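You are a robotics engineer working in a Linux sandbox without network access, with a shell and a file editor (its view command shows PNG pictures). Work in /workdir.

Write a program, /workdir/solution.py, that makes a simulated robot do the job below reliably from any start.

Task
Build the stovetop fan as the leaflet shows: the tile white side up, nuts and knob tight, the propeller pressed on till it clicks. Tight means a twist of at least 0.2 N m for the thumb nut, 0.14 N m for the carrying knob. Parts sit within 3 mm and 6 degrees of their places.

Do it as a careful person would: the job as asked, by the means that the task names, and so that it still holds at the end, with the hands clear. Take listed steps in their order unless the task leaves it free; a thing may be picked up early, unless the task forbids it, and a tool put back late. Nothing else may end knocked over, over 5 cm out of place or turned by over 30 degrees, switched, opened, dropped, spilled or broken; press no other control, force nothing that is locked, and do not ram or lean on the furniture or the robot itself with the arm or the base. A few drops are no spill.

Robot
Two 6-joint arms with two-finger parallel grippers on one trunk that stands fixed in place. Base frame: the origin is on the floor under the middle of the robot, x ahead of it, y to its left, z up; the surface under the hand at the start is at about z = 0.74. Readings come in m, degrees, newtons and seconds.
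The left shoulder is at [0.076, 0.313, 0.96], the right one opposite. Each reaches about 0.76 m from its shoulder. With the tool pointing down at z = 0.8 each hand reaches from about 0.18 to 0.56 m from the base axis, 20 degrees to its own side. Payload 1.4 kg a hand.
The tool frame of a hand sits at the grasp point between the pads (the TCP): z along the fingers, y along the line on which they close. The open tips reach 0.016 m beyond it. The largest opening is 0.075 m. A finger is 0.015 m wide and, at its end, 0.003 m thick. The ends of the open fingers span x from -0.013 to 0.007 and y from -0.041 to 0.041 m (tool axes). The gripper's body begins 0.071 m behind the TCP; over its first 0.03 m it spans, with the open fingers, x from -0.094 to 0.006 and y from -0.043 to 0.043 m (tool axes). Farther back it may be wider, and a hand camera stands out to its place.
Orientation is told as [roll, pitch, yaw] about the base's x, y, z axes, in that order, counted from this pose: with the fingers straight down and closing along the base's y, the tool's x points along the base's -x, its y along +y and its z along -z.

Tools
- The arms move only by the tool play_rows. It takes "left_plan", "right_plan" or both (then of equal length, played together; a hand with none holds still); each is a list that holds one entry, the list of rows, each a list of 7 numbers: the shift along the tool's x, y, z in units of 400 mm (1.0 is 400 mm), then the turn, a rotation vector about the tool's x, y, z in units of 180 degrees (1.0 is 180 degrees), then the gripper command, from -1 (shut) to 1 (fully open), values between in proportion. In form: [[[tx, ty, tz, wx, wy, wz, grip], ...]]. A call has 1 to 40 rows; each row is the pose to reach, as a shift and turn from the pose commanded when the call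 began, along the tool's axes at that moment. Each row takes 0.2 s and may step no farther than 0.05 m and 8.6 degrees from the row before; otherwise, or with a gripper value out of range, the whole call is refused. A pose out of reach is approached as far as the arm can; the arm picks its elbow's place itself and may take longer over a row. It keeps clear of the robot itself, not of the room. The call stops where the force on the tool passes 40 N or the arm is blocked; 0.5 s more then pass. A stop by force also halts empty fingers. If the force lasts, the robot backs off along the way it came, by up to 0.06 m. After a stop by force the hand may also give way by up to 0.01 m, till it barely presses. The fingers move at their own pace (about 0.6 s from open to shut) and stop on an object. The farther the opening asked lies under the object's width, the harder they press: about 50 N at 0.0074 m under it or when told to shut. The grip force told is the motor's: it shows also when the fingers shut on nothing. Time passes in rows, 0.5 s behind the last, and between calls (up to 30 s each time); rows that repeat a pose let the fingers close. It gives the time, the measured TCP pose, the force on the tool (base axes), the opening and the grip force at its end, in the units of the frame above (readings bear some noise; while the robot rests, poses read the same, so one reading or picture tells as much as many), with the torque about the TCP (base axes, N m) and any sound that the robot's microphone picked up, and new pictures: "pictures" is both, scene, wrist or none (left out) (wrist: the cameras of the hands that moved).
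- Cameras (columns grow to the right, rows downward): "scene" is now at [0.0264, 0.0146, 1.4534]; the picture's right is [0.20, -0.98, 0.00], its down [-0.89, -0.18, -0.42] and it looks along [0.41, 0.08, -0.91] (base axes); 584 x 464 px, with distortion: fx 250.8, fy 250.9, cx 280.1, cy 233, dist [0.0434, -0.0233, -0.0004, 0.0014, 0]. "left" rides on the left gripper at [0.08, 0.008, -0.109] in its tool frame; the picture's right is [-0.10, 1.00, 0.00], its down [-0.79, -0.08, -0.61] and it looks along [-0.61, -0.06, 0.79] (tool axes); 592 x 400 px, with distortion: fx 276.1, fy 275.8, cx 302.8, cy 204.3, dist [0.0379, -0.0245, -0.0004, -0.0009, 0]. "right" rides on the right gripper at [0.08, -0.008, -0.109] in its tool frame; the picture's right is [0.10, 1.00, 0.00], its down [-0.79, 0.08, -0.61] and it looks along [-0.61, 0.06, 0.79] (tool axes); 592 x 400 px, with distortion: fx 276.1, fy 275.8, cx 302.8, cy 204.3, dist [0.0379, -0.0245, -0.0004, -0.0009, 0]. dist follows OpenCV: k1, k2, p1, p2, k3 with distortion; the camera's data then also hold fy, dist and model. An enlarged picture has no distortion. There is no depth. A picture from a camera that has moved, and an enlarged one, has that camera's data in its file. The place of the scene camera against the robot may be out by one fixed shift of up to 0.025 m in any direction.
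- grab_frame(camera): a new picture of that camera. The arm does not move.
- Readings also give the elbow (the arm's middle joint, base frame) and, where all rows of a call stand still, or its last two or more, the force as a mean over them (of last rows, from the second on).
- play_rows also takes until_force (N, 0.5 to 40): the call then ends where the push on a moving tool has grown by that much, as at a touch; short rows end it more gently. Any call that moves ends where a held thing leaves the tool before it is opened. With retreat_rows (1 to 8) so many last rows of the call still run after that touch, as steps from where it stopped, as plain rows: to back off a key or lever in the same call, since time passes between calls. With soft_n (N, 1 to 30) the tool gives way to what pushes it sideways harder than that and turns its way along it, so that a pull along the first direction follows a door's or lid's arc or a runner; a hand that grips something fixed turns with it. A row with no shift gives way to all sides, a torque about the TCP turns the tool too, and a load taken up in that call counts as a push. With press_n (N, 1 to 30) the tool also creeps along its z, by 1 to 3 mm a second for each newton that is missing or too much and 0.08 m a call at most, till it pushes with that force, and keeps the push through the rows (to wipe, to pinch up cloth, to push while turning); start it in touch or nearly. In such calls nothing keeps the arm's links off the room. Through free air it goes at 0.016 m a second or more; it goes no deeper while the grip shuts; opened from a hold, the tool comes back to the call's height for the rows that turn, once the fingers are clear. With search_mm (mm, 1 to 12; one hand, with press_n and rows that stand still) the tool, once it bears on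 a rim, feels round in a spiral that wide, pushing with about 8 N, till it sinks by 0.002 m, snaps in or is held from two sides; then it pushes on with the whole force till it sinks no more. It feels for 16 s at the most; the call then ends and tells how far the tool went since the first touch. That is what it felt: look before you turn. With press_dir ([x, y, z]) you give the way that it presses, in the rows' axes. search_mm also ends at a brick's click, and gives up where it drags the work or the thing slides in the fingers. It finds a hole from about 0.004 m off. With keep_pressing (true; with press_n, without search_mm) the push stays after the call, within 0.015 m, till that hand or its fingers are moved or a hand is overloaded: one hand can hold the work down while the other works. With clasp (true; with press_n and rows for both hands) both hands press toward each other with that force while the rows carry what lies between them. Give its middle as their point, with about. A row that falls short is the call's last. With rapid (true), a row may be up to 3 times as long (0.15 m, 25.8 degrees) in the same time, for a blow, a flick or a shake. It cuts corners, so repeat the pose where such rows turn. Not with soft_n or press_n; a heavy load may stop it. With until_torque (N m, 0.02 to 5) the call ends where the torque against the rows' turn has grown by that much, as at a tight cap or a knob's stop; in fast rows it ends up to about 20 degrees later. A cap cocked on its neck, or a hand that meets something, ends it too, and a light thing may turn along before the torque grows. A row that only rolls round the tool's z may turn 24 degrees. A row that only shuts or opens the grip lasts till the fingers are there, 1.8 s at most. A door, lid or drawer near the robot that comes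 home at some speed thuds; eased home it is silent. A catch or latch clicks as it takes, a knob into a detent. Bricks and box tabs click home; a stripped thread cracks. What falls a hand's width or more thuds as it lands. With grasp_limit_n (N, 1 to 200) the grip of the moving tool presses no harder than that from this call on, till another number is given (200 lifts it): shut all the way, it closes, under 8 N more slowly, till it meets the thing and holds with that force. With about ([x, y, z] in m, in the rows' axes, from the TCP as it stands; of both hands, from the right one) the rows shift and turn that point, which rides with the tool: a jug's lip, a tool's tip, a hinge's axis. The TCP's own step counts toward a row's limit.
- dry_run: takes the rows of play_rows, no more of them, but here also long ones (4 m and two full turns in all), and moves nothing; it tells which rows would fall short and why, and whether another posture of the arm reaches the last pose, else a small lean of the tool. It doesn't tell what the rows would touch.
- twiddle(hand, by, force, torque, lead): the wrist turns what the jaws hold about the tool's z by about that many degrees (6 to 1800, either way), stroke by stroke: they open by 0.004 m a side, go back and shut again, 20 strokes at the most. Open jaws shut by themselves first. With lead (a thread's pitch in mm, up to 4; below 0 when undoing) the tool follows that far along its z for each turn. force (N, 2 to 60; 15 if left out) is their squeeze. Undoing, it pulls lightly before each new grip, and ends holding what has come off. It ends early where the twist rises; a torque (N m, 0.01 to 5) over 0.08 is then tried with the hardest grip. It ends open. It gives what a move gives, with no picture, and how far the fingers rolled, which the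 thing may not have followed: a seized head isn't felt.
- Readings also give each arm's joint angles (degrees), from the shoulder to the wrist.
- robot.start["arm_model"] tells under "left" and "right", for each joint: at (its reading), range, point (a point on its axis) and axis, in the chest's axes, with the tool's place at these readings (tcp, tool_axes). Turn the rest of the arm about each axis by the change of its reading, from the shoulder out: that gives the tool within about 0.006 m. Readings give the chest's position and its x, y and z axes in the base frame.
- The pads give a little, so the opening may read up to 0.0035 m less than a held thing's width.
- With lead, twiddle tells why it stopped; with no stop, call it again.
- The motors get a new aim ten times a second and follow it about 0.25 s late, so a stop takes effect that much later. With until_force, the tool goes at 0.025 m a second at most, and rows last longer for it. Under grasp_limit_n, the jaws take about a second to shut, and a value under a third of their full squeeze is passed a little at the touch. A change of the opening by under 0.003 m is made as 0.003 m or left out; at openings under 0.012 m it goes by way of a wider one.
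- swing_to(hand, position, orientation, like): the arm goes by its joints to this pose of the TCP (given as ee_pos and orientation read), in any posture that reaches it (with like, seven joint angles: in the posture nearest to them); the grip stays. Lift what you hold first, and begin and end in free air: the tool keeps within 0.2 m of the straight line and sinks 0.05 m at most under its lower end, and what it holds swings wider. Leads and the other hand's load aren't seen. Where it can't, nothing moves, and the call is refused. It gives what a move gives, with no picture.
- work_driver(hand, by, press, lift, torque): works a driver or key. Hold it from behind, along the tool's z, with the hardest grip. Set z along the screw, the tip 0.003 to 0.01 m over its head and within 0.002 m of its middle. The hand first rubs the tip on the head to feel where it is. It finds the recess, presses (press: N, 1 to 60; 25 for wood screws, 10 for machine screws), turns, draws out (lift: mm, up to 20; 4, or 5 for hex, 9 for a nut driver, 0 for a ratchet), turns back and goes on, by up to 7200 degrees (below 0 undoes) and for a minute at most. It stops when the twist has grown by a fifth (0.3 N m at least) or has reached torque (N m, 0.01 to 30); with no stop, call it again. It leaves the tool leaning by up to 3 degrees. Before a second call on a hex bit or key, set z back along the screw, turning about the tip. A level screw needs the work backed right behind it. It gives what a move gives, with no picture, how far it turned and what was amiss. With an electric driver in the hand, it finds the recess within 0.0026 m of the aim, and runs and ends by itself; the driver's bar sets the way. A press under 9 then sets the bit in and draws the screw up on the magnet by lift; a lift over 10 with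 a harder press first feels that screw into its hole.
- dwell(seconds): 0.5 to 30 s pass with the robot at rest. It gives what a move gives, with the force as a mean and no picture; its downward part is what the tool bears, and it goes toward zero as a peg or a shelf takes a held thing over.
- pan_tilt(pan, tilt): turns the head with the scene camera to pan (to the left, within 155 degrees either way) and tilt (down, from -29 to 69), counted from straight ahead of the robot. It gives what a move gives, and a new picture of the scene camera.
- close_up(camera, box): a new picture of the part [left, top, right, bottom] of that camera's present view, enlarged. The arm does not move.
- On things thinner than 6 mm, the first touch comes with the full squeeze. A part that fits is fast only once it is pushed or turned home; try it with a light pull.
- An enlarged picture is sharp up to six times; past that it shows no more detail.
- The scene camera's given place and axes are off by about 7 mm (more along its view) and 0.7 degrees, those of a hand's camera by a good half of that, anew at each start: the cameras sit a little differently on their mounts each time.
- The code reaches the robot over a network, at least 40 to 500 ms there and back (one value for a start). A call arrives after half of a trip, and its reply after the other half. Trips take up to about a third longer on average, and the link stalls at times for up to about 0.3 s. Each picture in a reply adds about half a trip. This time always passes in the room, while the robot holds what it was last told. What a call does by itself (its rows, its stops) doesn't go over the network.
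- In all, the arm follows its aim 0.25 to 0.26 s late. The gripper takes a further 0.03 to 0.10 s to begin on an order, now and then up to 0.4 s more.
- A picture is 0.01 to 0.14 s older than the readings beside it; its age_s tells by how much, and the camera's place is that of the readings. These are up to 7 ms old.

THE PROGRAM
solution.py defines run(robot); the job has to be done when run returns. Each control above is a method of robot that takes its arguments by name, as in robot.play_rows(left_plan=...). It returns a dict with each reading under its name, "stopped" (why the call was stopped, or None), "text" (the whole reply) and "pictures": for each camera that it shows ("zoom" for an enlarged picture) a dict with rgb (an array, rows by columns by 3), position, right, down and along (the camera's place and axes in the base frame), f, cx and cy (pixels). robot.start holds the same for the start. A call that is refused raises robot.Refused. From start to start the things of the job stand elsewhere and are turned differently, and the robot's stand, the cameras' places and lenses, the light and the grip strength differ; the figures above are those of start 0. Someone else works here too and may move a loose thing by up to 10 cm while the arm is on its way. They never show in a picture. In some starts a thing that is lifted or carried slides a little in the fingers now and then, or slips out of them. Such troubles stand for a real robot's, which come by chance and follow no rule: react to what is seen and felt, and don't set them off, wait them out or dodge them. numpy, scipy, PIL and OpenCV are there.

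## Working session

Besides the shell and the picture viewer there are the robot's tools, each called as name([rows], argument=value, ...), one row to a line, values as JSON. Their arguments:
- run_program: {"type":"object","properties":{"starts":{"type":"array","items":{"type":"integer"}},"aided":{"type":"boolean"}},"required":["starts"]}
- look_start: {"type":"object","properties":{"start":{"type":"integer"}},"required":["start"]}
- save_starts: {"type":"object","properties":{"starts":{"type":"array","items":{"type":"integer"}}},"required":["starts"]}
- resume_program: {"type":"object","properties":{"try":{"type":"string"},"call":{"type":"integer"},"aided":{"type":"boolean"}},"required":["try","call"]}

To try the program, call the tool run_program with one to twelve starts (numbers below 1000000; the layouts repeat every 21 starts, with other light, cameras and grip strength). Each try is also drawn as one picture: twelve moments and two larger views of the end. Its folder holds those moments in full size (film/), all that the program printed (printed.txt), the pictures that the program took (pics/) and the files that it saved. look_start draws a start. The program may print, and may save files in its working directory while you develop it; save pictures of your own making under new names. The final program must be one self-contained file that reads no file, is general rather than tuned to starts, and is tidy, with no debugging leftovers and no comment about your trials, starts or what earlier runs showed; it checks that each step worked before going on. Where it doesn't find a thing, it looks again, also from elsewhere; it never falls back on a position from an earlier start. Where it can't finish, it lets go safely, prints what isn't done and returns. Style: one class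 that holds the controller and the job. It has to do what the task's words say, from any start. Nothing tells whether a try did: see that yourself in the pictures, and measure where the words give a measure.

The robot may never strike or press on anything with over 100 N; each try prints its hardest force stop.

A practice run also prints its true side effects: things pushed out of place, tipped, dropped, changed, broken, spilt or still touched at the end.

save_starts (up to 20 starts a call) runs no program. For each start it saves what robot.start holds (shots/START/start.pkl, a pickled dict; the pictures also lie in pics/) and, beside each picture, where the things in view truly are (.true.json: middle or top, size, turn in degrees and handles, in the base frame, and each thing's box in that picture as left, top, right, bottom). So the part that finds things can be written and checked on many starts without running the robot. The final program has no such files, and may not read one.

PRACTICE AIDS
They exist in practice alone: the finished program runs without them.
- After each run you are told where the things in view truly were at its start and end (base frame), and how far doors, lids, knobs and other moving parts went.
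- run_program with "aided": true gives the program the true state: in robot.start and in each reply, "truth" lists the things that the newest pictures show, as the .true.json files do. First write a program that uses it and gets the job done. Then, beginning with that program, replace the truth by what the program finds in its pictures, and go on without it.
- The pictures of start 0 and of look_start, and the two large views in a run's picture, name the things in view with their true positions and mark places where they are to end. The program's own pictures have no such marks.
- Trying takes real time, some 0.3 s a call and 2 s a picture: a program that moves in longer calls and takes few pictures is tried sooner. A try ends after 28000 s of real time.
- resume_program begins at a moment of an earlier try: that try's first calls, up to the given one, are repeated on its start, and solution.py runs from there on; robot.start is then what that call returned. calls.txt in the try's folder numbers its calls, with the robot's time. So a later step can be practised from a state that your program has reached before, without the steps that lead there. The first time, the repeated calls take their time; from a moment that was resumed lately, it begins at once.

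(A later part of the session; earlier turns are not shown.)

```bash
cd /workdir && cat src/d_vision.py src/e_arms.py src/f_gripper.py
```

```text
# ---------------------------------------------------------------- seeing

def camera_pose(raw):
    pose = shift(*np.asarray(raw["position"]) * 1000)
    pose[:3, :3] = Rotation.from_matrix(np.array([raw["right"], raw["down"], raw["along"]], float).T).as_matrix()
    return pose


def make_picture(raw):
    """A picture without distortion, with its camera's pose."""
    rgb, f = np.ascontiguousarray(raw["rgb"]), raw["f"]
    if "dist" in raw:
        lens = np.array([[f, 0, raw["cx"]], [0, raw["fy"], raw["cy"]], [0, 0, 1]])
        ideal = np.array([[f, 0, raw["cx"]], [0, f, raw["cy"]], [0, 0, 1]])
        maps = cv2.initUndistortRectifyMap(lens, np.asarray(raw["dist"], float), None, ideal,
                                           rgb.shape[1::-1], cv2.CV_32FC1)
        rgb = cv2.remap(rgb, *maps, cv2.INTER_CUBIC, borderMode=cv2.BORDER_REPLICATE)
    return {"image": cv2.GaussianBlur(rgb.astype(np.float32), (0, 0), .8), "pose": camera_pose(raw), "f": f,
            "centre": np.array([raw["cx"], raw["cy"]]), "size": np.array(rgb.shape[1::-1])}


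def project(picture, points):
    local = apply(inv(picture["pose"]), points)
    depth = np.maximum(local[..., 2], 1.0)
    return picture["centre"] + picture["f"] * local[..., :2] / depth[..., None], depth


def sight_line(picture, pixel):
    local = np.r_[(np.asarray(pixel) - picture["centre"]) / picture["f"], 1]
    return unit(picture["pose"][:3, :3] @ local)


def visible_edges(shape, pose, picture, blockers=()):
    """The shape's edge points that the picture should show, with their outward image normals."""
    eye = apply(inv(pose), picture["pose"][:3, 3])
    view = unit(eye - shape["point"])
    facing1, facing2 = np.sum(view * shape["face1"], 1), np.sum(view * shape["face2"], 1)
    outline = (facing1 > 0) != (facing2 > 0)
    k = np.flatnonzero(outline | ((facing1 > 0) & (shape["crease"] > 0)))
    world = apply(pose, shape["point"][k])
    pixel, depth = project(picture, world)
    keep = (depth > 20) & np.all((pixel > 3) & (pixel < picture["size"] - 4), 1)
    keep[keep] = ~hidden(shape["point"][k[keep]], eye, shape["solids"], -.2)
    keep[keep] = ~hidden(world[keep], picture["pose"][:3, 3], blockers, 1.0)
    k, world, pixel, depth = k[keep], world[keep], pixel[keep], depth[keep]
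    along = project(picture, world + .1 * shape["tangent"][k] @ pose[:3, :3].T)[0] - pixel
    normal = unit(along[:, ::-1] * [1, -1])
    out = np.where(outline[k, None], shape["face1"][k] + shape["face2"][k], shape["face2"][k])
    outward = project(picture, world + .1 * out @ pose[:3, :3].T)[0] - pixel
    normal *= np.where(np.sum(normal * outward, 1) < 0, -1, 1)[:, None]
    foreshortening = np.minimum(1, np.linalg.norm(along, axis=1) * depth / (.1 * picture["f"]))
    weight = shape["weight"][k] * foreshortening * np.where(outline[k], 1, shape["crease"][k])
    return {"index": k, "point": shape["point"][k], "pixel": pixel, "normal": normal,
            "scale": picture["f"] / depth, "weight": weight, "outline": outline[k],
            "cue": shape["cue"][k] * outline[k, None]}


def edge_candidates(picture, edges, reach):
    """The strongest colour steps within reach (pixels) across each edge point: offsets and merits."""
    offsets = np.arange(-int(reach) - 2, int(reach) + 3, dtype=float)
    normal, profile = edges["normal"], 0
    for aside in (-3, -1.5, 0, 1.5, 3):
        spots = (edges["pixel"] + aside * normal[:, ::-1] * [1, -1])[:, None] + offsets[:, None] * normal[:, None]
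        profile = profile + cv2.remap(picture["image"], spots.astype(np.float32), None, cv2.INTER_LINEAR,
                                      borderMode=cv2.BORDER_REPLICATE) / 5
    step = np.linalg.norm(profile[:, 2:] - profile[:, :-2], axis=2)
    logs = np.log(profile + 12)
    against = np.einsum("nkc,nc->nk", logs[:, 2:] - logs[:, :-2], edges["cue"])[:, 1:-1] > .004
    left, middle, right = step[:, :-2], step[:, 1:-1], step[:, 2:]
    contrast = middle / (profile[:, 2:-2].mean(2) + 40)
    merit = contrast ** 2 / (contrast ** 2 + .07 ** 2) * (1 + np.minimum(contrast, 1)) / 2
    merit *= (middle >= left) & (middle > right) & ~against
    where = offsets[2:-2] + np.clip(.5 * (right - left) / np.maximum(2 * middle - left - right, 1e-6), -.5, .5)
    best = np.argsort(-merit, 1)[:, :4]
    return np.take_along_axis(where, best, 1), np.take_along_axis(merit, best, 1)


def match_edges(edges, pixel, spread):
    """How far across each edge its likely candidate lies, and how sure that is."""
    gaps = edges["offset"] - np.sum((pixel - edges["pixel"]) * edges["normal"], 1)[:, None]
    odds = edges["merit"] ** 1.5 * np.exp(-.5 * (gaps / spread[:, None]) ** 2)
    total = odds.sum(1)
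    return np.sum(odds * gaps, 1) / (total + 1e-12), total / (total + .06)


def edge_jacobian(picture, pose, edges):
    """How the edge points move across their edges (pixels) with a twist of the pose."""
    to_camera = inv(picture["pose"]) @ pose
    local = apply(to_camera, edges["point"])
    normal = edges["normal"]
    pull = np.c_[normal, -np.sum(normal * local[:, :2], 1) / local[:, 2]] * (picture["f"] / local[:, 2:])
    pull = pull @ to_camera[:3, :3]
    return np.c_[pull, np.cross(edges["point"], pull) * np.pi / 180]


def leeway(spreads, frame=np.eye(4)):
    """The stiffness that holds a fit at its expected pose: the spreads tell how far a frame that
    rides on the shape may shift and turn along its own axes."""
    axes = frame[:3, :3].T
    lever = axes @ np.cross(np.eye(3), frame[:3, 3]).T * np.pi / 180
    scaled = np.block([[axes, lever], [np.zeros((3, 3)), axes]]) / np.asarray(spreads, float)[:, None]
    return scaled.T @ scaled


def fit_pose(shape, pose, pictures, stiffness, blockers=(), reach=3.0, expected=None):
    """Draws the shape's edges onto those in the pictures. Gives the pose and the share of edges found."""
    expected = pose if expected is None else expected
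    quality = 0.0
    for spread in (reach / 2, reach / 4, reach / 8, 0, 0):
        seen = []
        for picture in pictures:
            edges = visible_edges(shape, pose, picture, blockers)
            if len(edges["index"]) >= 6:
                edges["spread"] = np.hypot(.6, max(spread, .15) * edges["scale"])
                edges["offset"], edges["merit"] = edge_candidates(picture, edges, 2 + 2.2 * edges["spread"].max())
                seen.append((picture, edges))
        if not seen:
            return pose, 0.0
        for _ in range(4):
            matrix, vector = stiffness.copy(), stiffness @ to_twist(inv(pose) @ expected)
            found = total = 0.0
            for picture, edges in seen:
                gap, trust = match_edges(edges, project(picture, apply(pose, edges["point"]))[0], edges["spread"])
                jacobian = edge_jacobian(picture, pose, edges)
                weight = .4 * trust * edges["weight"] / edges["spread"] ** 2
                matrix += jacobian.T @ (jacobian * weight[:, None])
                vector += jacobian.T @ (gap * weight)
                found += trust @ edges["weight"]
                total += edges["weight"].sum()
            pose = pose @ from_twist(np.linalg.solve(matrix, vector))
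            quality = found / (total + 3)
    return pose, quality


def slide_scores(shape, pose, picture, blockers, reach):
    """How well the shape's edges meet the picture's for shifts across the view of up to reach."""
    edges = visible_edges(shape, pose, picture, blockers)
    if len(edges["index"]) < 6:
        return []
    keep = np.unique(np.linspace(0, len(edges["index"]) - 1, 160).astype(int))
    edges = {name: value[keep] for name, value in edges.items()}
    scale = np.median(edges["scale"])
    stride = int(np.clip(round(reach * scale / 14), 2, 6))
    if ("slopes", stride) not in picture:
        logs = np.log(cv2.GaussianBlur(picture["image"], (0, 0), .55 * stride) + 25) * stride ** .7
        picture["slopes", stride] = np.stack([np.gradient(logs, axis=1), np.gradient(logs, axis=0)], 2)
    count = int(reach * scale / stride) + 1
    line = np.arange(-count, count + 1) * stride
    spots = np.rint(edges["pixel"]).astype(int)
    columns = np.clip(spots[:, 0, None, None] + line[None, None, :], 0, picture["size"][0] - 1)
    rows = np.clip(spots[:, 1, None, None] + line[None, :, None], 0, picture["size"][1] - 1)
    slopes = picture["slopes", stride][rows, columns]
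    normal = edges["normal"].astype(np.float32)[:, None, None, :, None]
    across = (slopes * normal).sum(3)
    along = (slopes * normal[:, :, :, ::-1] * np.float32([[1], [-1]])).sum(3)
    strength = np.maximum(0, np.linalg.norm(across, axis=3) - 1.5 * np.linalg.norm(along, axis=3))
    strength *= np.einsum("nrcj,nj->nrc", across, edges["cue"]) < .003
    scores = np.tensordot(edges["weight"], strength / (strength + .05), 1) / (edges["weight"].sum() + 3)
    peaks = np.argwhere(scores >= cv2.dilate(scores, np.ones((3, 3))))
    peaks = sorted(peaks, key=lambda peak: -scores[tuple(peak)])[:3]
    axes = picture["pose"][:3, :2]
    return [(scores[r, c], shift(*axes @ line[[c, r]] / scale) @ pose) for r, c in peaks]


def search_pose(shape, guesses, pictures, stiffness, blockers=(), reach=10.0, tries=4, level=None):
    """Finds the shape near one of the guessed poses: gives its pose and the share of edges found.
    With a level, the shape is expected at that height."""
    starts = [start for guess in guesses for start in slide_scores(shape, guess, pictures[0], blockers, reach)]
    starts.sort(key=lambda start: -start[0])
    fits = []
    for _, pose in starts[:tries]:
        if level is not None:
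            ray = pose[:3, 3] - pictures[0]["pose"][:3, 3]
            pose = shift(*ray * (level - pose[2, 3]) / min(ray[2], -1)) @ pose
        fits.append(fit_pose(shape, pose, pictures, stiffness, blockers))
    return max(fits, key=lambda fit: fit[1], default=(guesses[0], 0.0))


# ---------------------------------------------------------------- the table seen from above

MAP_CORNER = np.array([880, 640])
MAP_POINTS = np.dstack([*(MAP_CORNER[:, None, None] - np.mgrid[:680, :1280]), np.full((680, 1280), TABLE + 10)])


def table_map(pictures):
    """The pictures as one map, a pixel a millimetre, of red over green, green over blue and
    brightness, each counted from the table's colour."""
    colours = np.zeros(MAP_POINTS.shape, np.float32)
    for picture in pictures:
        pixels = project(picture, MAP_POINTS)[0].astype(np.float32)
        inside = np.all((pixels > 1) & (pixels < picture["size"] - 2), 2)
        colours[inside] = cv2.remap(picture["image"], pixels, None, cv2.INTER_LINEAR)[inside]
    logs = np.log(colours + 10)
    logs -= np.median(logs[200:, 200:-200], (0, 1))
    return np.dstack([logs[..., 0] - logs[..., 1], logs[..., 1] - logs[..., 2], logs[..., 1]])


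def largest_patch(mask):
    """The convex outline, in pixels, of a mask's largest patch."""
    outlines = cv2.findContours(mask.astype(np.uint8), cv2.RETR_EXTERNAL, cv2.CHAIN_APPROX_SIMPLE)[0]
    return cv2.convexHull(max(outlines, key=cv2.contourArea))[:, 0] if outlines else np.zeros((1, 2), np.int32)


def colour_spots(chart, allowed, colour, spread, size, count):
    """The points of the map round which a patch of that size best shows the colour."""
    likeness = np.exp(-.5 * np.sum(((chart - colour) / spread) ** 2, 2)) * allowed * (chart[..., 0] > .12)
    score = cv2.GaussianBlur(likeness.astype(np.float32), (0, 0), size / 3)
    spots = []
    for _ in range(count):
        row, column = np.unravel_index(np.argmax(score), score.shape)
        if score[row, column] > .04:
            spots.append((MAP_POINTS[row, column], score[row, column]))
        cv2.circle(score, (int(column), int(row)), int(size), 0, -1)
    return spots


def map_pixels(points, eye):
    """Where points show on the map that is made from pictures taken at the eye."""
    rays = points - eye
    flat = eye[:2] + rays[:, :2] * ((TABLE + 10 - eye[2]) / rays[:, 2:])
    return np.rint(MAP_CORNER - flat)[:, ::-1].astype(np.int32)
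# ---------------------------------------------------------------- the arms

SIDES = {"left": 1, "right": -1}
LOWEST = np.array([-145, -85, 5, -84, 6, -112])
HIGHEST = np.array([170, 115, 170, 84, 174, 112])
PLAY = np.array([.43, 1.45, .9, .78, .78, .78])    # how far each joint trails its command, by friction
SCATTER = np.array([.09, .3, .13, .13, .09, .1])    # how far from the intended angle it then stops
DOWN = turn(Y, 180)
OPEN = 75.0


def shoulder(side):
    return np.array([60, 300 * SIDES[side], 960.0])


def links(side, q):
    """The poses of upper arm, forearm, wrist, hand and tool at these joint angles."""
    sign = SIDES[side]
    upper = shift(*shoulder(side)) @ turn(Z, -sign * q[0]) @ shift(20) @ turn(Y, q[1])
    fore = upper @ shift(z=264) @ turn(Y, q[2] - 90)
    wrist = fore @ shift(245, 0, 60) @ turn(Y, q[3])
    hand = wrist @ shift(74) @ turn(Z, sign * (q[4] - 90))
    return upper, fore, wrist, hand, hand @ turn(X, -sign * q[5]) @ turn(Y, 90) @ shift(44, 0, 166.3)


def forward(side, q):
    return links(side, q)[-1]


def inverse(side, tool):
    """The joint angles for a pose of the tool; a pose too far away gives a straight elbow."""
    sign = SIDES[side]
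    hand = apply(tool, [-44, 0, -166.3]) - shoulder(side)
    axes = turn(Z, -heading(hand)) @ tool
    pitch = heading([axes[0, 2], -axes[2, 2]])
    swing = np.degrees(np.arcsin(np.clip(axes[1, 2], -1, 1)))
    roll = heading((turn(Z, -swing) @ turn(Y, -pitch) @ axes)[1:3, 1])
    out = np.hypot(*hand[:2]) - 20 - 74 * np.cos(np.radians(pitch))
    up = hand[2] + 74 * np.sin(np.radians(pitch))
    upper, fore = 264, np.hypot(245, 60)
    bend = np.arccos(np.clip((out ** 2 + up ** 2 - upper ** 2 - fore ** 2) / (2 * upper * fore), -1, 1))
    lean = heading([up, out]) - heading([upper + fore * np.cos(bend), fore * np.sin(bend)])
    elbow = np.degrees(bend) + heading([245, 60])
    return np.array([-sign * heading(hand), lean, elbow, pitch - lean - elbow + 90, 90 + sign * swing, -sign * roll])


def joint_margin(q):
    """How many degrees the joints are from their limits, a stretched elbow included."""
    return min(np.min(q - LOWEST), np.min(HIGHEST - q), q[2] - 24)


def within_limits(q):
    return np.clip(q, np.maximum(LOWEST, [-180, -180, 18, -180, 0, -180]), HIGHEST)


def pointing(azimuth, tilt, lean=0.0):
    """A tool that points down, tilted toward the azimuth, with its camera on the other side."""
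    return turn(Z, azimuth) @ turn(Y, -tilt) @ turn(X, lean) @ DOWN


def read_pose(reply, side):
    pose = shift(*np.asarray(reply[side + "_ee_pos"]) * 1000)
    pose[:3, :3] = Rotation.from_euler("xyz", reply[side + "_orientation"], degrees=True).as_matrix()
    return pose @ DOWN


def jacobian(side, q, point):
    """How a point of the tool shifts and turns along the tool's axes for a degree of each joint."""
    back = inv(forward(side, q) @ shift(*point))
    return np.array([to_twist(back @ forward(side, q + step / 10) @ shift(*point)) * 10 for step in np.eye(6)]).T
# ---------------------------------------------------------------- the gripper

FINGER = np.array([[16, -4.3, 2.8], [-11.2, -28.7, 7.6], [-30, -45.6, 15.4], [-40, -60, 19.7],
                   [-47, -90, 22.5], [-58, -90, 25]])    # along the tool's z: the far edge's x, the thickness
FLAT = 7.0    # the x of the fingers' flat side, which faces the camera
BODY = np.array([[-44, 0, -115, 54], [-44, 0, -160, 46], [30, 0, -125, 18], [55, 0, -122, 18], [85, 0, -115, 24],
                 *[[x, y, -80, 12] for x in (-88, -66, -44, -22, 0) for y in (-37, -12, 12, 37)]], float)


def both_fingers(shape, opening):
    one = moved(shape, shift(y=opening / 2))
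    return union(one, moved(one, np.diag([1.0, -1, 1, 1])))


def finger_outline(opening):
    """The edges of the fingers that the hand's own camera sees."""
    def line(a, b, face1, face2, count, weight=1):
        return edge_points(np.linspace(a, b, count + 2)[1:-1], unit(np.subtract(b, a)), face1, face2, weight, DARK)

    tip, heel = (FLAT, 0, 16), (-4.3, 0, 16)
    outer = [(FLAT, 2.8, 16), (FLAT, 7.6, -11.2), (FLAT, 21.7, -45)]
    inner = [heel, (-18.4, .1, 0), (-45.6, 2, -30)]
    return both_fingers(union(line(tip, outer[0], X, Z, 3, 4), line(tip, heel, -Y, Z, 5),
                              *[line(a, b, X, Y, 18) for a, b in zip(outer, outer[1:])],
                              *[line(a, b, -Y, -X, 16) for a, b in zip(inner, inner[1:])]), opening)


FINGER_SOLIDS = union(*[hull([(x, y, z) for z, far, thick in FINGER[k:k + 2] for x in (far, FLAT) for y in (0, thick)])
                        for k in range(len(FINGER) - 1)])


def gripper_shape(opening):
    return union(both_fingers(FINGER_SOLIDS, opening), solid(rectangle(-94, 6, -43, 43), -200, -71),
                 solid(rectangle(6, 100, -20, 20), -135, -112))


def finger_points():
    points = []
    for z in np.linspace(16, -58, 12):
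        far, thick = (np.interp(-z, -FINGER[:, 0], FINGER[:, k]) for k in (1, 2))
        points += [(x, y, z, 0) for x in np.linspace(far, FLAT, int((FLAT - far) / 12) + 2) for y in (0, thick)]
    return np.array(points)


FINGER_POINTS = finger_points()


def gripper_balls(opening):
    """Balls (x, y, z, radius) that stand for the gripper where room is checked."""
    finger = FINGER_POINTS + [0, opening / 2, 0, 0]
    return np.r_[finger, finger * [1, -1, 1, 1], BODY]


def part_balls(shape, pose):
    points = apply(pose, shape["point"][::max(1, len(shape["point"]) // 150)])
    return np.c_[points, np.zeros(len(points))]


def arm_balls(side, q, tool_balls):
    """The balls of the forearm, the wrist and the tool in the base frame."""
    _, fore, wrist, hand, tool = links(side, q)
    centres = [*apply(fore, [[x, 0, 60] for x in (90, 140, 190)]), wrist[:3, 3], hand[:3, 3]]
    return np.r_[np.c_[centres, np.full(5, 45)], np.c_[apply(tool, tool_balls[:, :3]), tool_balls[:, 3]]]


def pack(solids):
    """The solids' planes in one array, with the row at which each solid begins."""
    return np.concatenate(solids), np.cumsum([0] + [len(planes) for planes in solids[:-1]])


def clearance(balls, packed):
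    planes, starts = packed
    distances = np.maximum.reduceat(planes[:, :3] @ balls[:, :3].T + planes[:, 3:], starts)
    return float(np.min(distances - balls[:, 3]))


TABLE_TOP = np.array([[0, 0, 1, -TABLE]])
TRUNK = union(solid(circle(25, -40), TABLE, 1600), *[solid(circle(55, *shoulder(side)[:2]), TABLE, 990) for side in SIDES])


def leaflet_solids(outline):
    """The room that the leaflet takes, from its outline on the map: it leans back from its near edge."""
    corners = [(x + back, y, TABLE + up) for x, y in outline for back, up in ((0, 0), (50, 350))]
    return hull(np.array(corners))["solids"]
```

```bash
cd /workdir && cat src/k_motion.py src/l_looking.py
```

```text
SEEN = .45    # the share of a part's edges that must be found
SITE = standing(295, 0, -90)    # where the fan is built: both hands reach all of it there
SPOTS = np.array([(x, y) for x in range(260, 501, 40) for y in range(-480, 481, 40)
                  if abs(y) > 140 and 270 < np.hypot(x - 60, abs(y) - 300) < 460], float)    # where parts may be put down
DOUBTS = np.r_[np.tile([1.5, 1.5, 1.5, 2.5, 2.5, 4], 2), 15, 15, 15, .5, .5, .5]


def in_site(points):
    return bool(np.any((points[:, 0] < 385) & (np.abs(points[:, 1]) < 125)))


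class Setback(Exception):
    """A move or a look did not work out."""


class FanBuilder:
    """Holds the controller and the job."""

    def __init__(self, robot):
        self.robot = robot
        self.random = np.random.default_rng(0)
        self.arms = {side: SimpleNamespace(side=side, offsets=np.zeros(6), opening=OPEN, load=None,
                                           sag=np.zeros(6), moves=np.full(6, 2)) for side in SIDES}
        self.note(robot.start)
        self.cameras = {name: make_picture(raw) for name, raw in robot.start["pictures"].items()}
        for side, arm in self.arms.items():
            arm.aim = arm.q
            arm.mount = arm.told_mount = inv(read_pose(robot.start, side)) @ self.cameras[side]["pose"]
        self.head_error, self.head_doubt = np.eye(4), 20
        self.views, self.places = [], []
        self.parts = [SimpleNamespace(name=name, kind=kind, shape=kind.shape, pose=None, hand=None, fitted=False)
                      for name, kind in KINDS.items() for _ in range(2 if name in ("spacer", "nut") else 1)]
        self.foot = self.parts[0]
        self.clutter = [np.array([[0, 0, 1, -TABLE - 120]])]

    # ------------------------------------------------------------ moving

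    def call(self, tool, **arguments):
        reply = getattr(self.robot, tool)(**arguments)
        self.note(reply)
        return reply

    def note(self, reply):
        for side, arm in self.arms.items():
            if side + "_ee_pos" in reply:
                arm.q = inverse(side, read_pose(reply, side))
                arm.width = reply[side + "_width"] * 1000
                arm.force = np.array(reply[side + "_ft_force"])

    def tool(self, arm, q=None):
        """Where the tool truly is at these joint readings."""
        q = arm.q if q is None else q
        return forward(arm.side, q + arm.offsets)

    def joints(self, arm, pose):
        """The joint readings at which the tool is truly at this pose."""
        return inverse(arm.side, pose) - arm.offsets

    def rows(self, arm, aims, openings):
        back = inv(forward(arm.side, arm.aim))
        return [[*map(float, to_twist(back @ forward(arm.side, aim)) / np.repeat([400, 180], 3)), opening / OPEN * 2 - 1]
                for aim, opening in zip(aims, openings)]

    def send(self, arm, aims, openings=None, **options):
        """Commands these joint angles, one set a row. Gives the reason if the arm was stopped."""
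        openings = [arm.opening] * len(aims) if openings is None else openings
        for k in range(0, len(aims), 40):
            plan = {arm.side + "_plan": [self.rows(arm, aims[k:k + 40], openings[k:k + 40])]}
            reply = self.call("play_rows", **plan, **options)
            arm.aim, arm.opening = aims[k:k + 40][-1], openings[k:k + 40][-1]
            if reply["stopped"]:
                arm.aim = arm.q
                return reply["stopped"]
        return None

    def lead(self, arm, path, pace):
        """The aims that take the joints along a path in spite of their friction and sag."""
        def steps(a, b, share):
            twist = to_twist(inv(forward(arm.side, a)) @ forward(arm.side, b))
            size = max(np.linalg.norm(twist[:3]) / 40, np.linalg.norm(twist[3:]) / 7, np.abs(b - a).max() / 6)
            return int(size / share) + 1

        last, aims = arm.q, [arm.aim]
        for q in path:
            ahead = PLAY * np.sign(q - last) * (np.abs(q - last) > .02) - arm.sag
            for aim in within_limits(np.linspace(last, q, steps(last, q, pace) + 1)[1:] + ahead):
                aims += list(np.linspace(aims[-1], aim, steps(aims[-1], aim, 1) + 1)[1:])
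            last = q
        return aims[1:]

    def follow(self, arm, path, pace=.7, free=True):
        """Moves along a path of joint angles. What a move in free air ends off tells the sag."""
        before, aims = [arm.q, *path][-2], self.lead(arm, path, pace)
        if self.send(arm, aims + [aims[-1]] * 2 + [within_limits(path[-1] - arm.sag)]):
            raise Setback(f"the {arm.side} arm was stopped")
        moved = (np.abs(path[-1] - before) > .2) & free & (joint_margin(path[-1]) > 2) & (path[-1][2] > 55)
        arm.moves = arm.moves + moved
        arm.sag = np.clip(arm.sag + (arm.q - path[-1]) * moved / np.clip(arm.moves, 1, 4), -3.5, 3.5)

    def line(self, arm, start, goal):
        twist = to_twist(inv(start) @ goal)
        count = int(max(np.linalg.norm(twist[:3]) / 15, np.linalg.norm(twist[3:]) / 8)) + 1
        return [self.joints(arm, blend(start, goal, (k + 1) / count)) for k in range(count)]

    def slide(self, arm, goal, pace=.4, free=True):
        """Moves the tool along a straight line."""
        self.follow(arm, self.line(arm, self.tool(arm), goal), pace, free)

    def nudge(self, arm, goal, point, weights, free=True):
        """A small correction with those joints that do more good than their scatter does harm. The
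        weights tell how much shifts and turns at that point of the tool matter, in the base's axes."""
        now = self.tool(arm) @ shift(*point)
        axes = weights @ np.kron(np.eye(2), now[:3, :3])
        error = axes @ to_twist(inv(now) @ goal @ shift(*point))
        effect = axes @ jacobian(arm.side, arm.q + arm.offsets, point)
        choices = []
        for used in list(map(np.array, itertools.product((False, True), repeat=6)))[1:]:
            step = np.linalg.lstsq(effect * used, error, rcond=None)[0] * used
            choices.append((np.sum((error - effect @ step) ** 2) + np.sum((effect * used * SCATTER) ** 2), step))
        self.follow(arm, [arm.q + min(choices, key=lambda choice: choice[0])[1]], .4, free)

    def grip(self, arm, opening):
        self.send(arm, [arm.aim], [opening])

    def obstacles(self, without=(), margin=0, arm=None):
        """The table and, grown by the margin, what stands on it; for an arm, also the other hand."""
        solids = [*TRUNK["solids"], *self.clutter]
        for part in self.parts:
            if part.pose is not None and part.hand is None and not any(part is other for other in without):
                solids += [planes @ inv(part.pose) for planes in part.shape["solids"]]
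        if arm is not None:
            solids += moved(gripper_shape(self.other(arm).width), self.tool(self.other(arm)))["solids"]
        return pack([TABLE_TOP] + [planes - [0, 0, 0, margin] for planes in solids])

    def other(self, arm):
        return self.arms["left" if arm.side == "right" else "right"]

    def balls(self, arm):
        balls = gripper_balls(max(arm.width, arm.opening))
        return balls if arm.load is None else np.r_[balls, part_balls(arm.load.shape, arm.load.in_hand)]

    def room(self, arm, q, balls, obstacles):
        return clearance(arm_balls(arm.side, q + arm.offsets, balls), obstacles)

    def route(self, arm, start, goal):
        """Joint angles by way of which the arm gets from start to goal without touching anything."""
        balls, obstacles = self.balls(arm), self.obstacles(arm=arm)
        ends = [self.room(arm, q, balls, obstacles) - 2 for q in (start, goal)]

        def is_free(path, spare):
            for a, b in zip(path, path[1:]):
                for q in np.linspace(a, b, int(np.abs(b - a).max() / 2.5) + 2):
                    needed = min(spare, *(room + spare / 50 * np.abs(q - end).max()
                                          for room, end in zip(ends, (start, goal))))
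                    if joint_margin(q) < -3 or self.room(arm, q, balls, obstacles) < needed:
                        return False
            return True

        for attempt in range(300):
            vias = []
            for end in (start, goal):
                up, back = self.random.random(2) * min(250, 6 * attempt)
                tool = forward(arm.side, end)
                inward = unit((shoulder(arm.side) - tool[:3, 3]) * [1, 1, 0])
                vias.append(np.clip(inverse(arm.side, shift(*Z * up + inward * back / 2) @ tool), LOWEST, HIGHEST))
            if attempt > 60 and attempt % 2:
                vias.insert(1, np.clip(np.mean(vias, 0) + self.random.normal(0, 20, 6), LOWEST, HIGHEST))
            if is_free([start, *vias, goal], np.interp(attempt, (80, 250), (22, 5))):
                return [*vias, goal] if attempt else [goal]
        raise Setback(f"the {arm.side} arm finds no free way")

    def travel(self, arm, goal):
        self.follow(arm, self.route(arm, arm.q, self.joints(arm, goal)), .5 if arm.load else .8)

    def anchor(self, arm):
        """In free air: commands the present pose anew, so that the command is known again."""
        pose = forward(arm.side, arm.q)
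        orientation = Rotation.from_matrix((pose @ DOWN)[:3, :3]).as_euler("xyz", degrees=True)
        arm.aim = arm.q
        try:
            self.call("swing_to", hand=arm.side, position=list(pose[:3, 3] / 1000), orientation=list(orientation))
        except self.robot.Refused:
            pass

    def park(self, arm):
        sign = SIDES[arm.side]
        goal = shift(170, 490 * sign, 950) @ pointing(60 * sign, 10)
        if np.abs(self.joints(arm, goal) - arm.q).max() > 8:
            self.travel(arm, goal)
    # ------------------------------------------------------------ looking

    def camera(self, name):
        """That camera's whole view as it is now, without a new picture."""
        if name == "scene":
            return dict(self.cameras[name], pose=self.cameras[name]["pose"] @ self.head_error)
        return dict(self.cameras[name], pose=self.tool(self.arms[name]) @ self.arms[name].mount)

    def zoom(self, name, points, margin):
        """An enlarged picture of these points and of a margin round them."""
        view = self.camera(name)
        pixels, depth = project(view, points)
        size, spare = view["size"], (margin * view["f"] / depth)[:, None]
        low, high = np.clip((pixels - spare).min(0), 0, size), np.clip((pixels + spare).max(0), 0, size)
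        half = size * np.clip(np.max((high - low) / size), 1 / 6, .98) / 2
        middle = np.clip((low + high) / 2, half, size - half)
        reply = self.call("close_up", camera=name, box=[int(v) for v in (*(middle - half), *(middle + half))])
        picture = make_picture(reply["pictures"]["zoom"])
        if name in self.arms:
            self.arms[name].q = inverse(name, picture["pose"] @ inv(self.arms[name].told_mount))
        return dict(picture, pose=self.camera(name)["pose"])

    def blockers(self, without=()):
        """The solids that may hide something."""
        solids = []
        for arm in self.arms.values():
            solids += moved(gripper_shape(arm.width), self.tool(arm))["solids"][:-1]
        for part in self.parts:
            if part.pose is not None and not any(part is other for other in without):
                pose = part.pose if part.hand is None else self.tool(part.hand) @ part.in_hand
                solids += [planes @ inv(pose) for planes in part.shape["solids"]]
        return solids

    def find_mount(self, arm):
        """Finds where the hand's camera truly sits from the outline of the fingers."""
        for azimuth in (0, -30, 30):
            self.travel(arm, shift(200, 300 * SIDES[arm.side], 950) @ pointing(azimuth, 10))
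            self.grip(arm, 50)
            outline, tool = finger_outline(arm.width), self.tool(arm)
            picture = self.zoom(arm.side, apply(tool, outline["point"]), 10)
            guesses = [tool @ shift(*arm.mount[:3, 2] * depth) for depth in range(-18, 19, 6)]
            pose, quality = search_pose(outline, guesses, [picture], leeway([8, 8, 8, .15, .15, .15]), reach=12)
            if quality > .6:
                arm.mount = inv(pose) @ picture["pose"]
                return
        raise Setback(f"the {arm.side} camera does not show the fingers")

    def viewpoint(self, arm, point, swing, tilt, nearest):
        """A free pose from which the hand's camera looks at the point, or None."""
        balls, obstacles = self.balls(arm), self.obstacles(arm=arm)
        azimuth = heading(point - shoulder(arm.side)) + swing
        for distance, more in itertools.product(np.arange(nearest, 420, 30), (0, 10, 20, 30)):
            pose = shift(*point) @ pointing(azimuth, tilt + more) @ shift(*-apply(arm.mount, [0, 0, distance]))
            q = self.joints(arm, pose)
            if joint_margin(q) > 2 and self.room(arm, q, balls, obstacles) > 30:
                return pose
        return None

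    def survey(self):
        """Parks the arms and finds the loose parts and the leaflet with the scene camera."""
        for arm in self.arms.values():
            self.park(arm)
        corners = [[[x + dx, y + dy, TABLE] for dx in (0, 340) for dy in (0, 320)]
                   for x in (200, 540) for y in range(-640, 640, 320)]
        chart = table_map([self.zoom("scene", np.array(points), 8) for points in corners])
        eye = self.camera("scene")["pose"][:3, 3]
        allowed = cv2.fillConvexPoly(np.zeros(chart.shape[:2], np.uint8), largest_patch(chart[..., 0] < .1), 1)
        sheet = largest_patch((chart[..., 0] > .12) & (chart[..., 2] > .2) & (allowed > 0))
        self.clutter = []
        if cv2.contourArea(sheet) > 100 ** 2:
            cv2.fillConvexPoly(allowed, sheet, 0)
            self.clutter = leaflet_solids(MAP_CORNER - sheet[:, ::-1])
        allowed = cv2.erode(allowed, np.ones((9, 9)))
        for part in self.parts:
            part.pose = part.pose if part.fitted else None
        for part in self.parts:
            if not part.fitted:
                part.pose = self.spot(part, chart, allowed, eye)
            if part.pose is not None:
                outline = cv2.convexHull(map_pixels(apply(part.pose, part.shape["point"]), eye))
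                cover = cv2.fillConvexPoly(np.zeros_like(allowed), outline, 1)
                allowed[cv2.dilate(cover, np.ones((7, 7))) > 0] = 0

    def spot(self, part, chart, allowed, eye):
        """Tries the likeliest patches of the map for the part: gives its pose, or None."""
        kind, best = part.kind, (.42, None)
        for point, _ in colour_spots(chart, allowed, kind.colour, kind.spread, kind.size, 4):
            point = eye + (point - eye) * (TABLE + kind.middle[2] - eye[2]) / (point[2] - eye[2])
            picture = self.zoom("scene", point[None], kind.size + 20)
            guesses = [shift(*point) @ turn(Z, yaw) @ shift(*-kind.middle)
                       for yaw in np.arange(0, max(kind.period, 1), 8 if kind.size > 50 else 12)]
            pose, quality = search_pose(part.shape, guesses, [picture], leeway([50, 50, self.head_doubt, .5, .5, 10]),
                                        self.blockers([part]), reach=8 + kind.size / 4, tries=8, level=TABLE)
            best = max(best, (quality, pose), key=lambda fit: fit[0])
            if quality > .66:
                break
        return best[1]

    def sight(self, part, name, reach, stiffness=None):
        """Looks at a part that stands on the table and notes its pose. Tells how well it showed."""
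        picture = self.zoom(name, apply(part.pose, part.shape["point"]), reach + 3)
        stiffness = leeway([30, 30, 2.5, .7, .7, 10]) if stiffness is None else stiffness
        yaws = np.linspace(-1, 1, 2 * int(reach / 8) + 1) * reach / 3 if part.kind.period and reach >= 8 else [0]
        guesses = [part.pose @ turn(Z, yaw) for yaw in yaws]
        pose, quality = search_pose(part.shape, guesses, [picture], stiffness, self.blockers([part]), reach, 5,
                                    part.pose[2, 3])
        if quality > SEEN:
            part.pose = pose
        return quality > SEEN

    def calibrate(self):
        """Looks at the foot with all cameras, and works out by how much the joint readings and the
        scene camera's given pose are off."""
        foot, place = self.foot, len(self.places)
        free = leeway([50, 50, 50, 5, 5, 10])
        if self.sight(foot, "scene", 15, leeway([50, 50, 50, 1, 1, 10])):
            self.views.append((place, None, self.cameras["scene"]["pose"], inv(self.camera("scene")["pose"]) @ foot.pose))
        self.places.append(foot.pose[:, :])
        self.adjust()
        for arm in self.arms.values():
            seen = 0
            for swing, tilt in ((0, 0), (-40, 0), (40, 0), (0, 25), (-30, 20), (30, 20)):
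                pose = self.viewpoint(arm, apply(foot.pose, foot.kind.middle), swing, tilt, 240)
                if pose is None or seen >= (2 if place else 4):
                    continue
                self.travel(arm, pose)
                if self.sight(foot, arm.side, 12 if seen or place else 45, free):
                    self.views.append((place, arm, arm.q, inv(self.camera(arm.side)["pose"]) @ foot.pose))
                    self.adjust()
                    seen += 1
            self.park(arm)

    def adjust(self):
        """Fits the joints' offsets, the scene camera's error and the foot's places to all views."""
        def unpack(values):
            self.arms["left"].offsets, self.arms["right"].offsets = values[:6], values[6:12]
            self.head_error = from_twist(values[12:18])
            return [standing(*place) for place in values[18:].reshape(-1, 3)]

        def misfit(values):
            places, misses = unpack(values), [values[:18] / DOUBTS]
            for place, arm, reading, seen in self.views:
                camera = reading @ self.head_error if arm is None else self.tool(arm, reading) @ arm.mount
                spread = [1.5, 1.5, 4, 1, 1, .4] if arm is None else [1, 1, 1, .35, .35, .3]
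                misses.append(to_twist(inv(places[place]) @ camera @ seen) / spread)
            return np.concatenate(misses)

        guess = np.r_[np.zeros(18), np.ravel([[*pose[:2, 3], heading(pose[:3, 0])] for pose in self.places])]
        self.places = unpack(least_squares(misfit, guess, loss="soft_l1", f_scale=2).x)
        self.foot.pose, self.head_doubt = self.places[-1], 4
```

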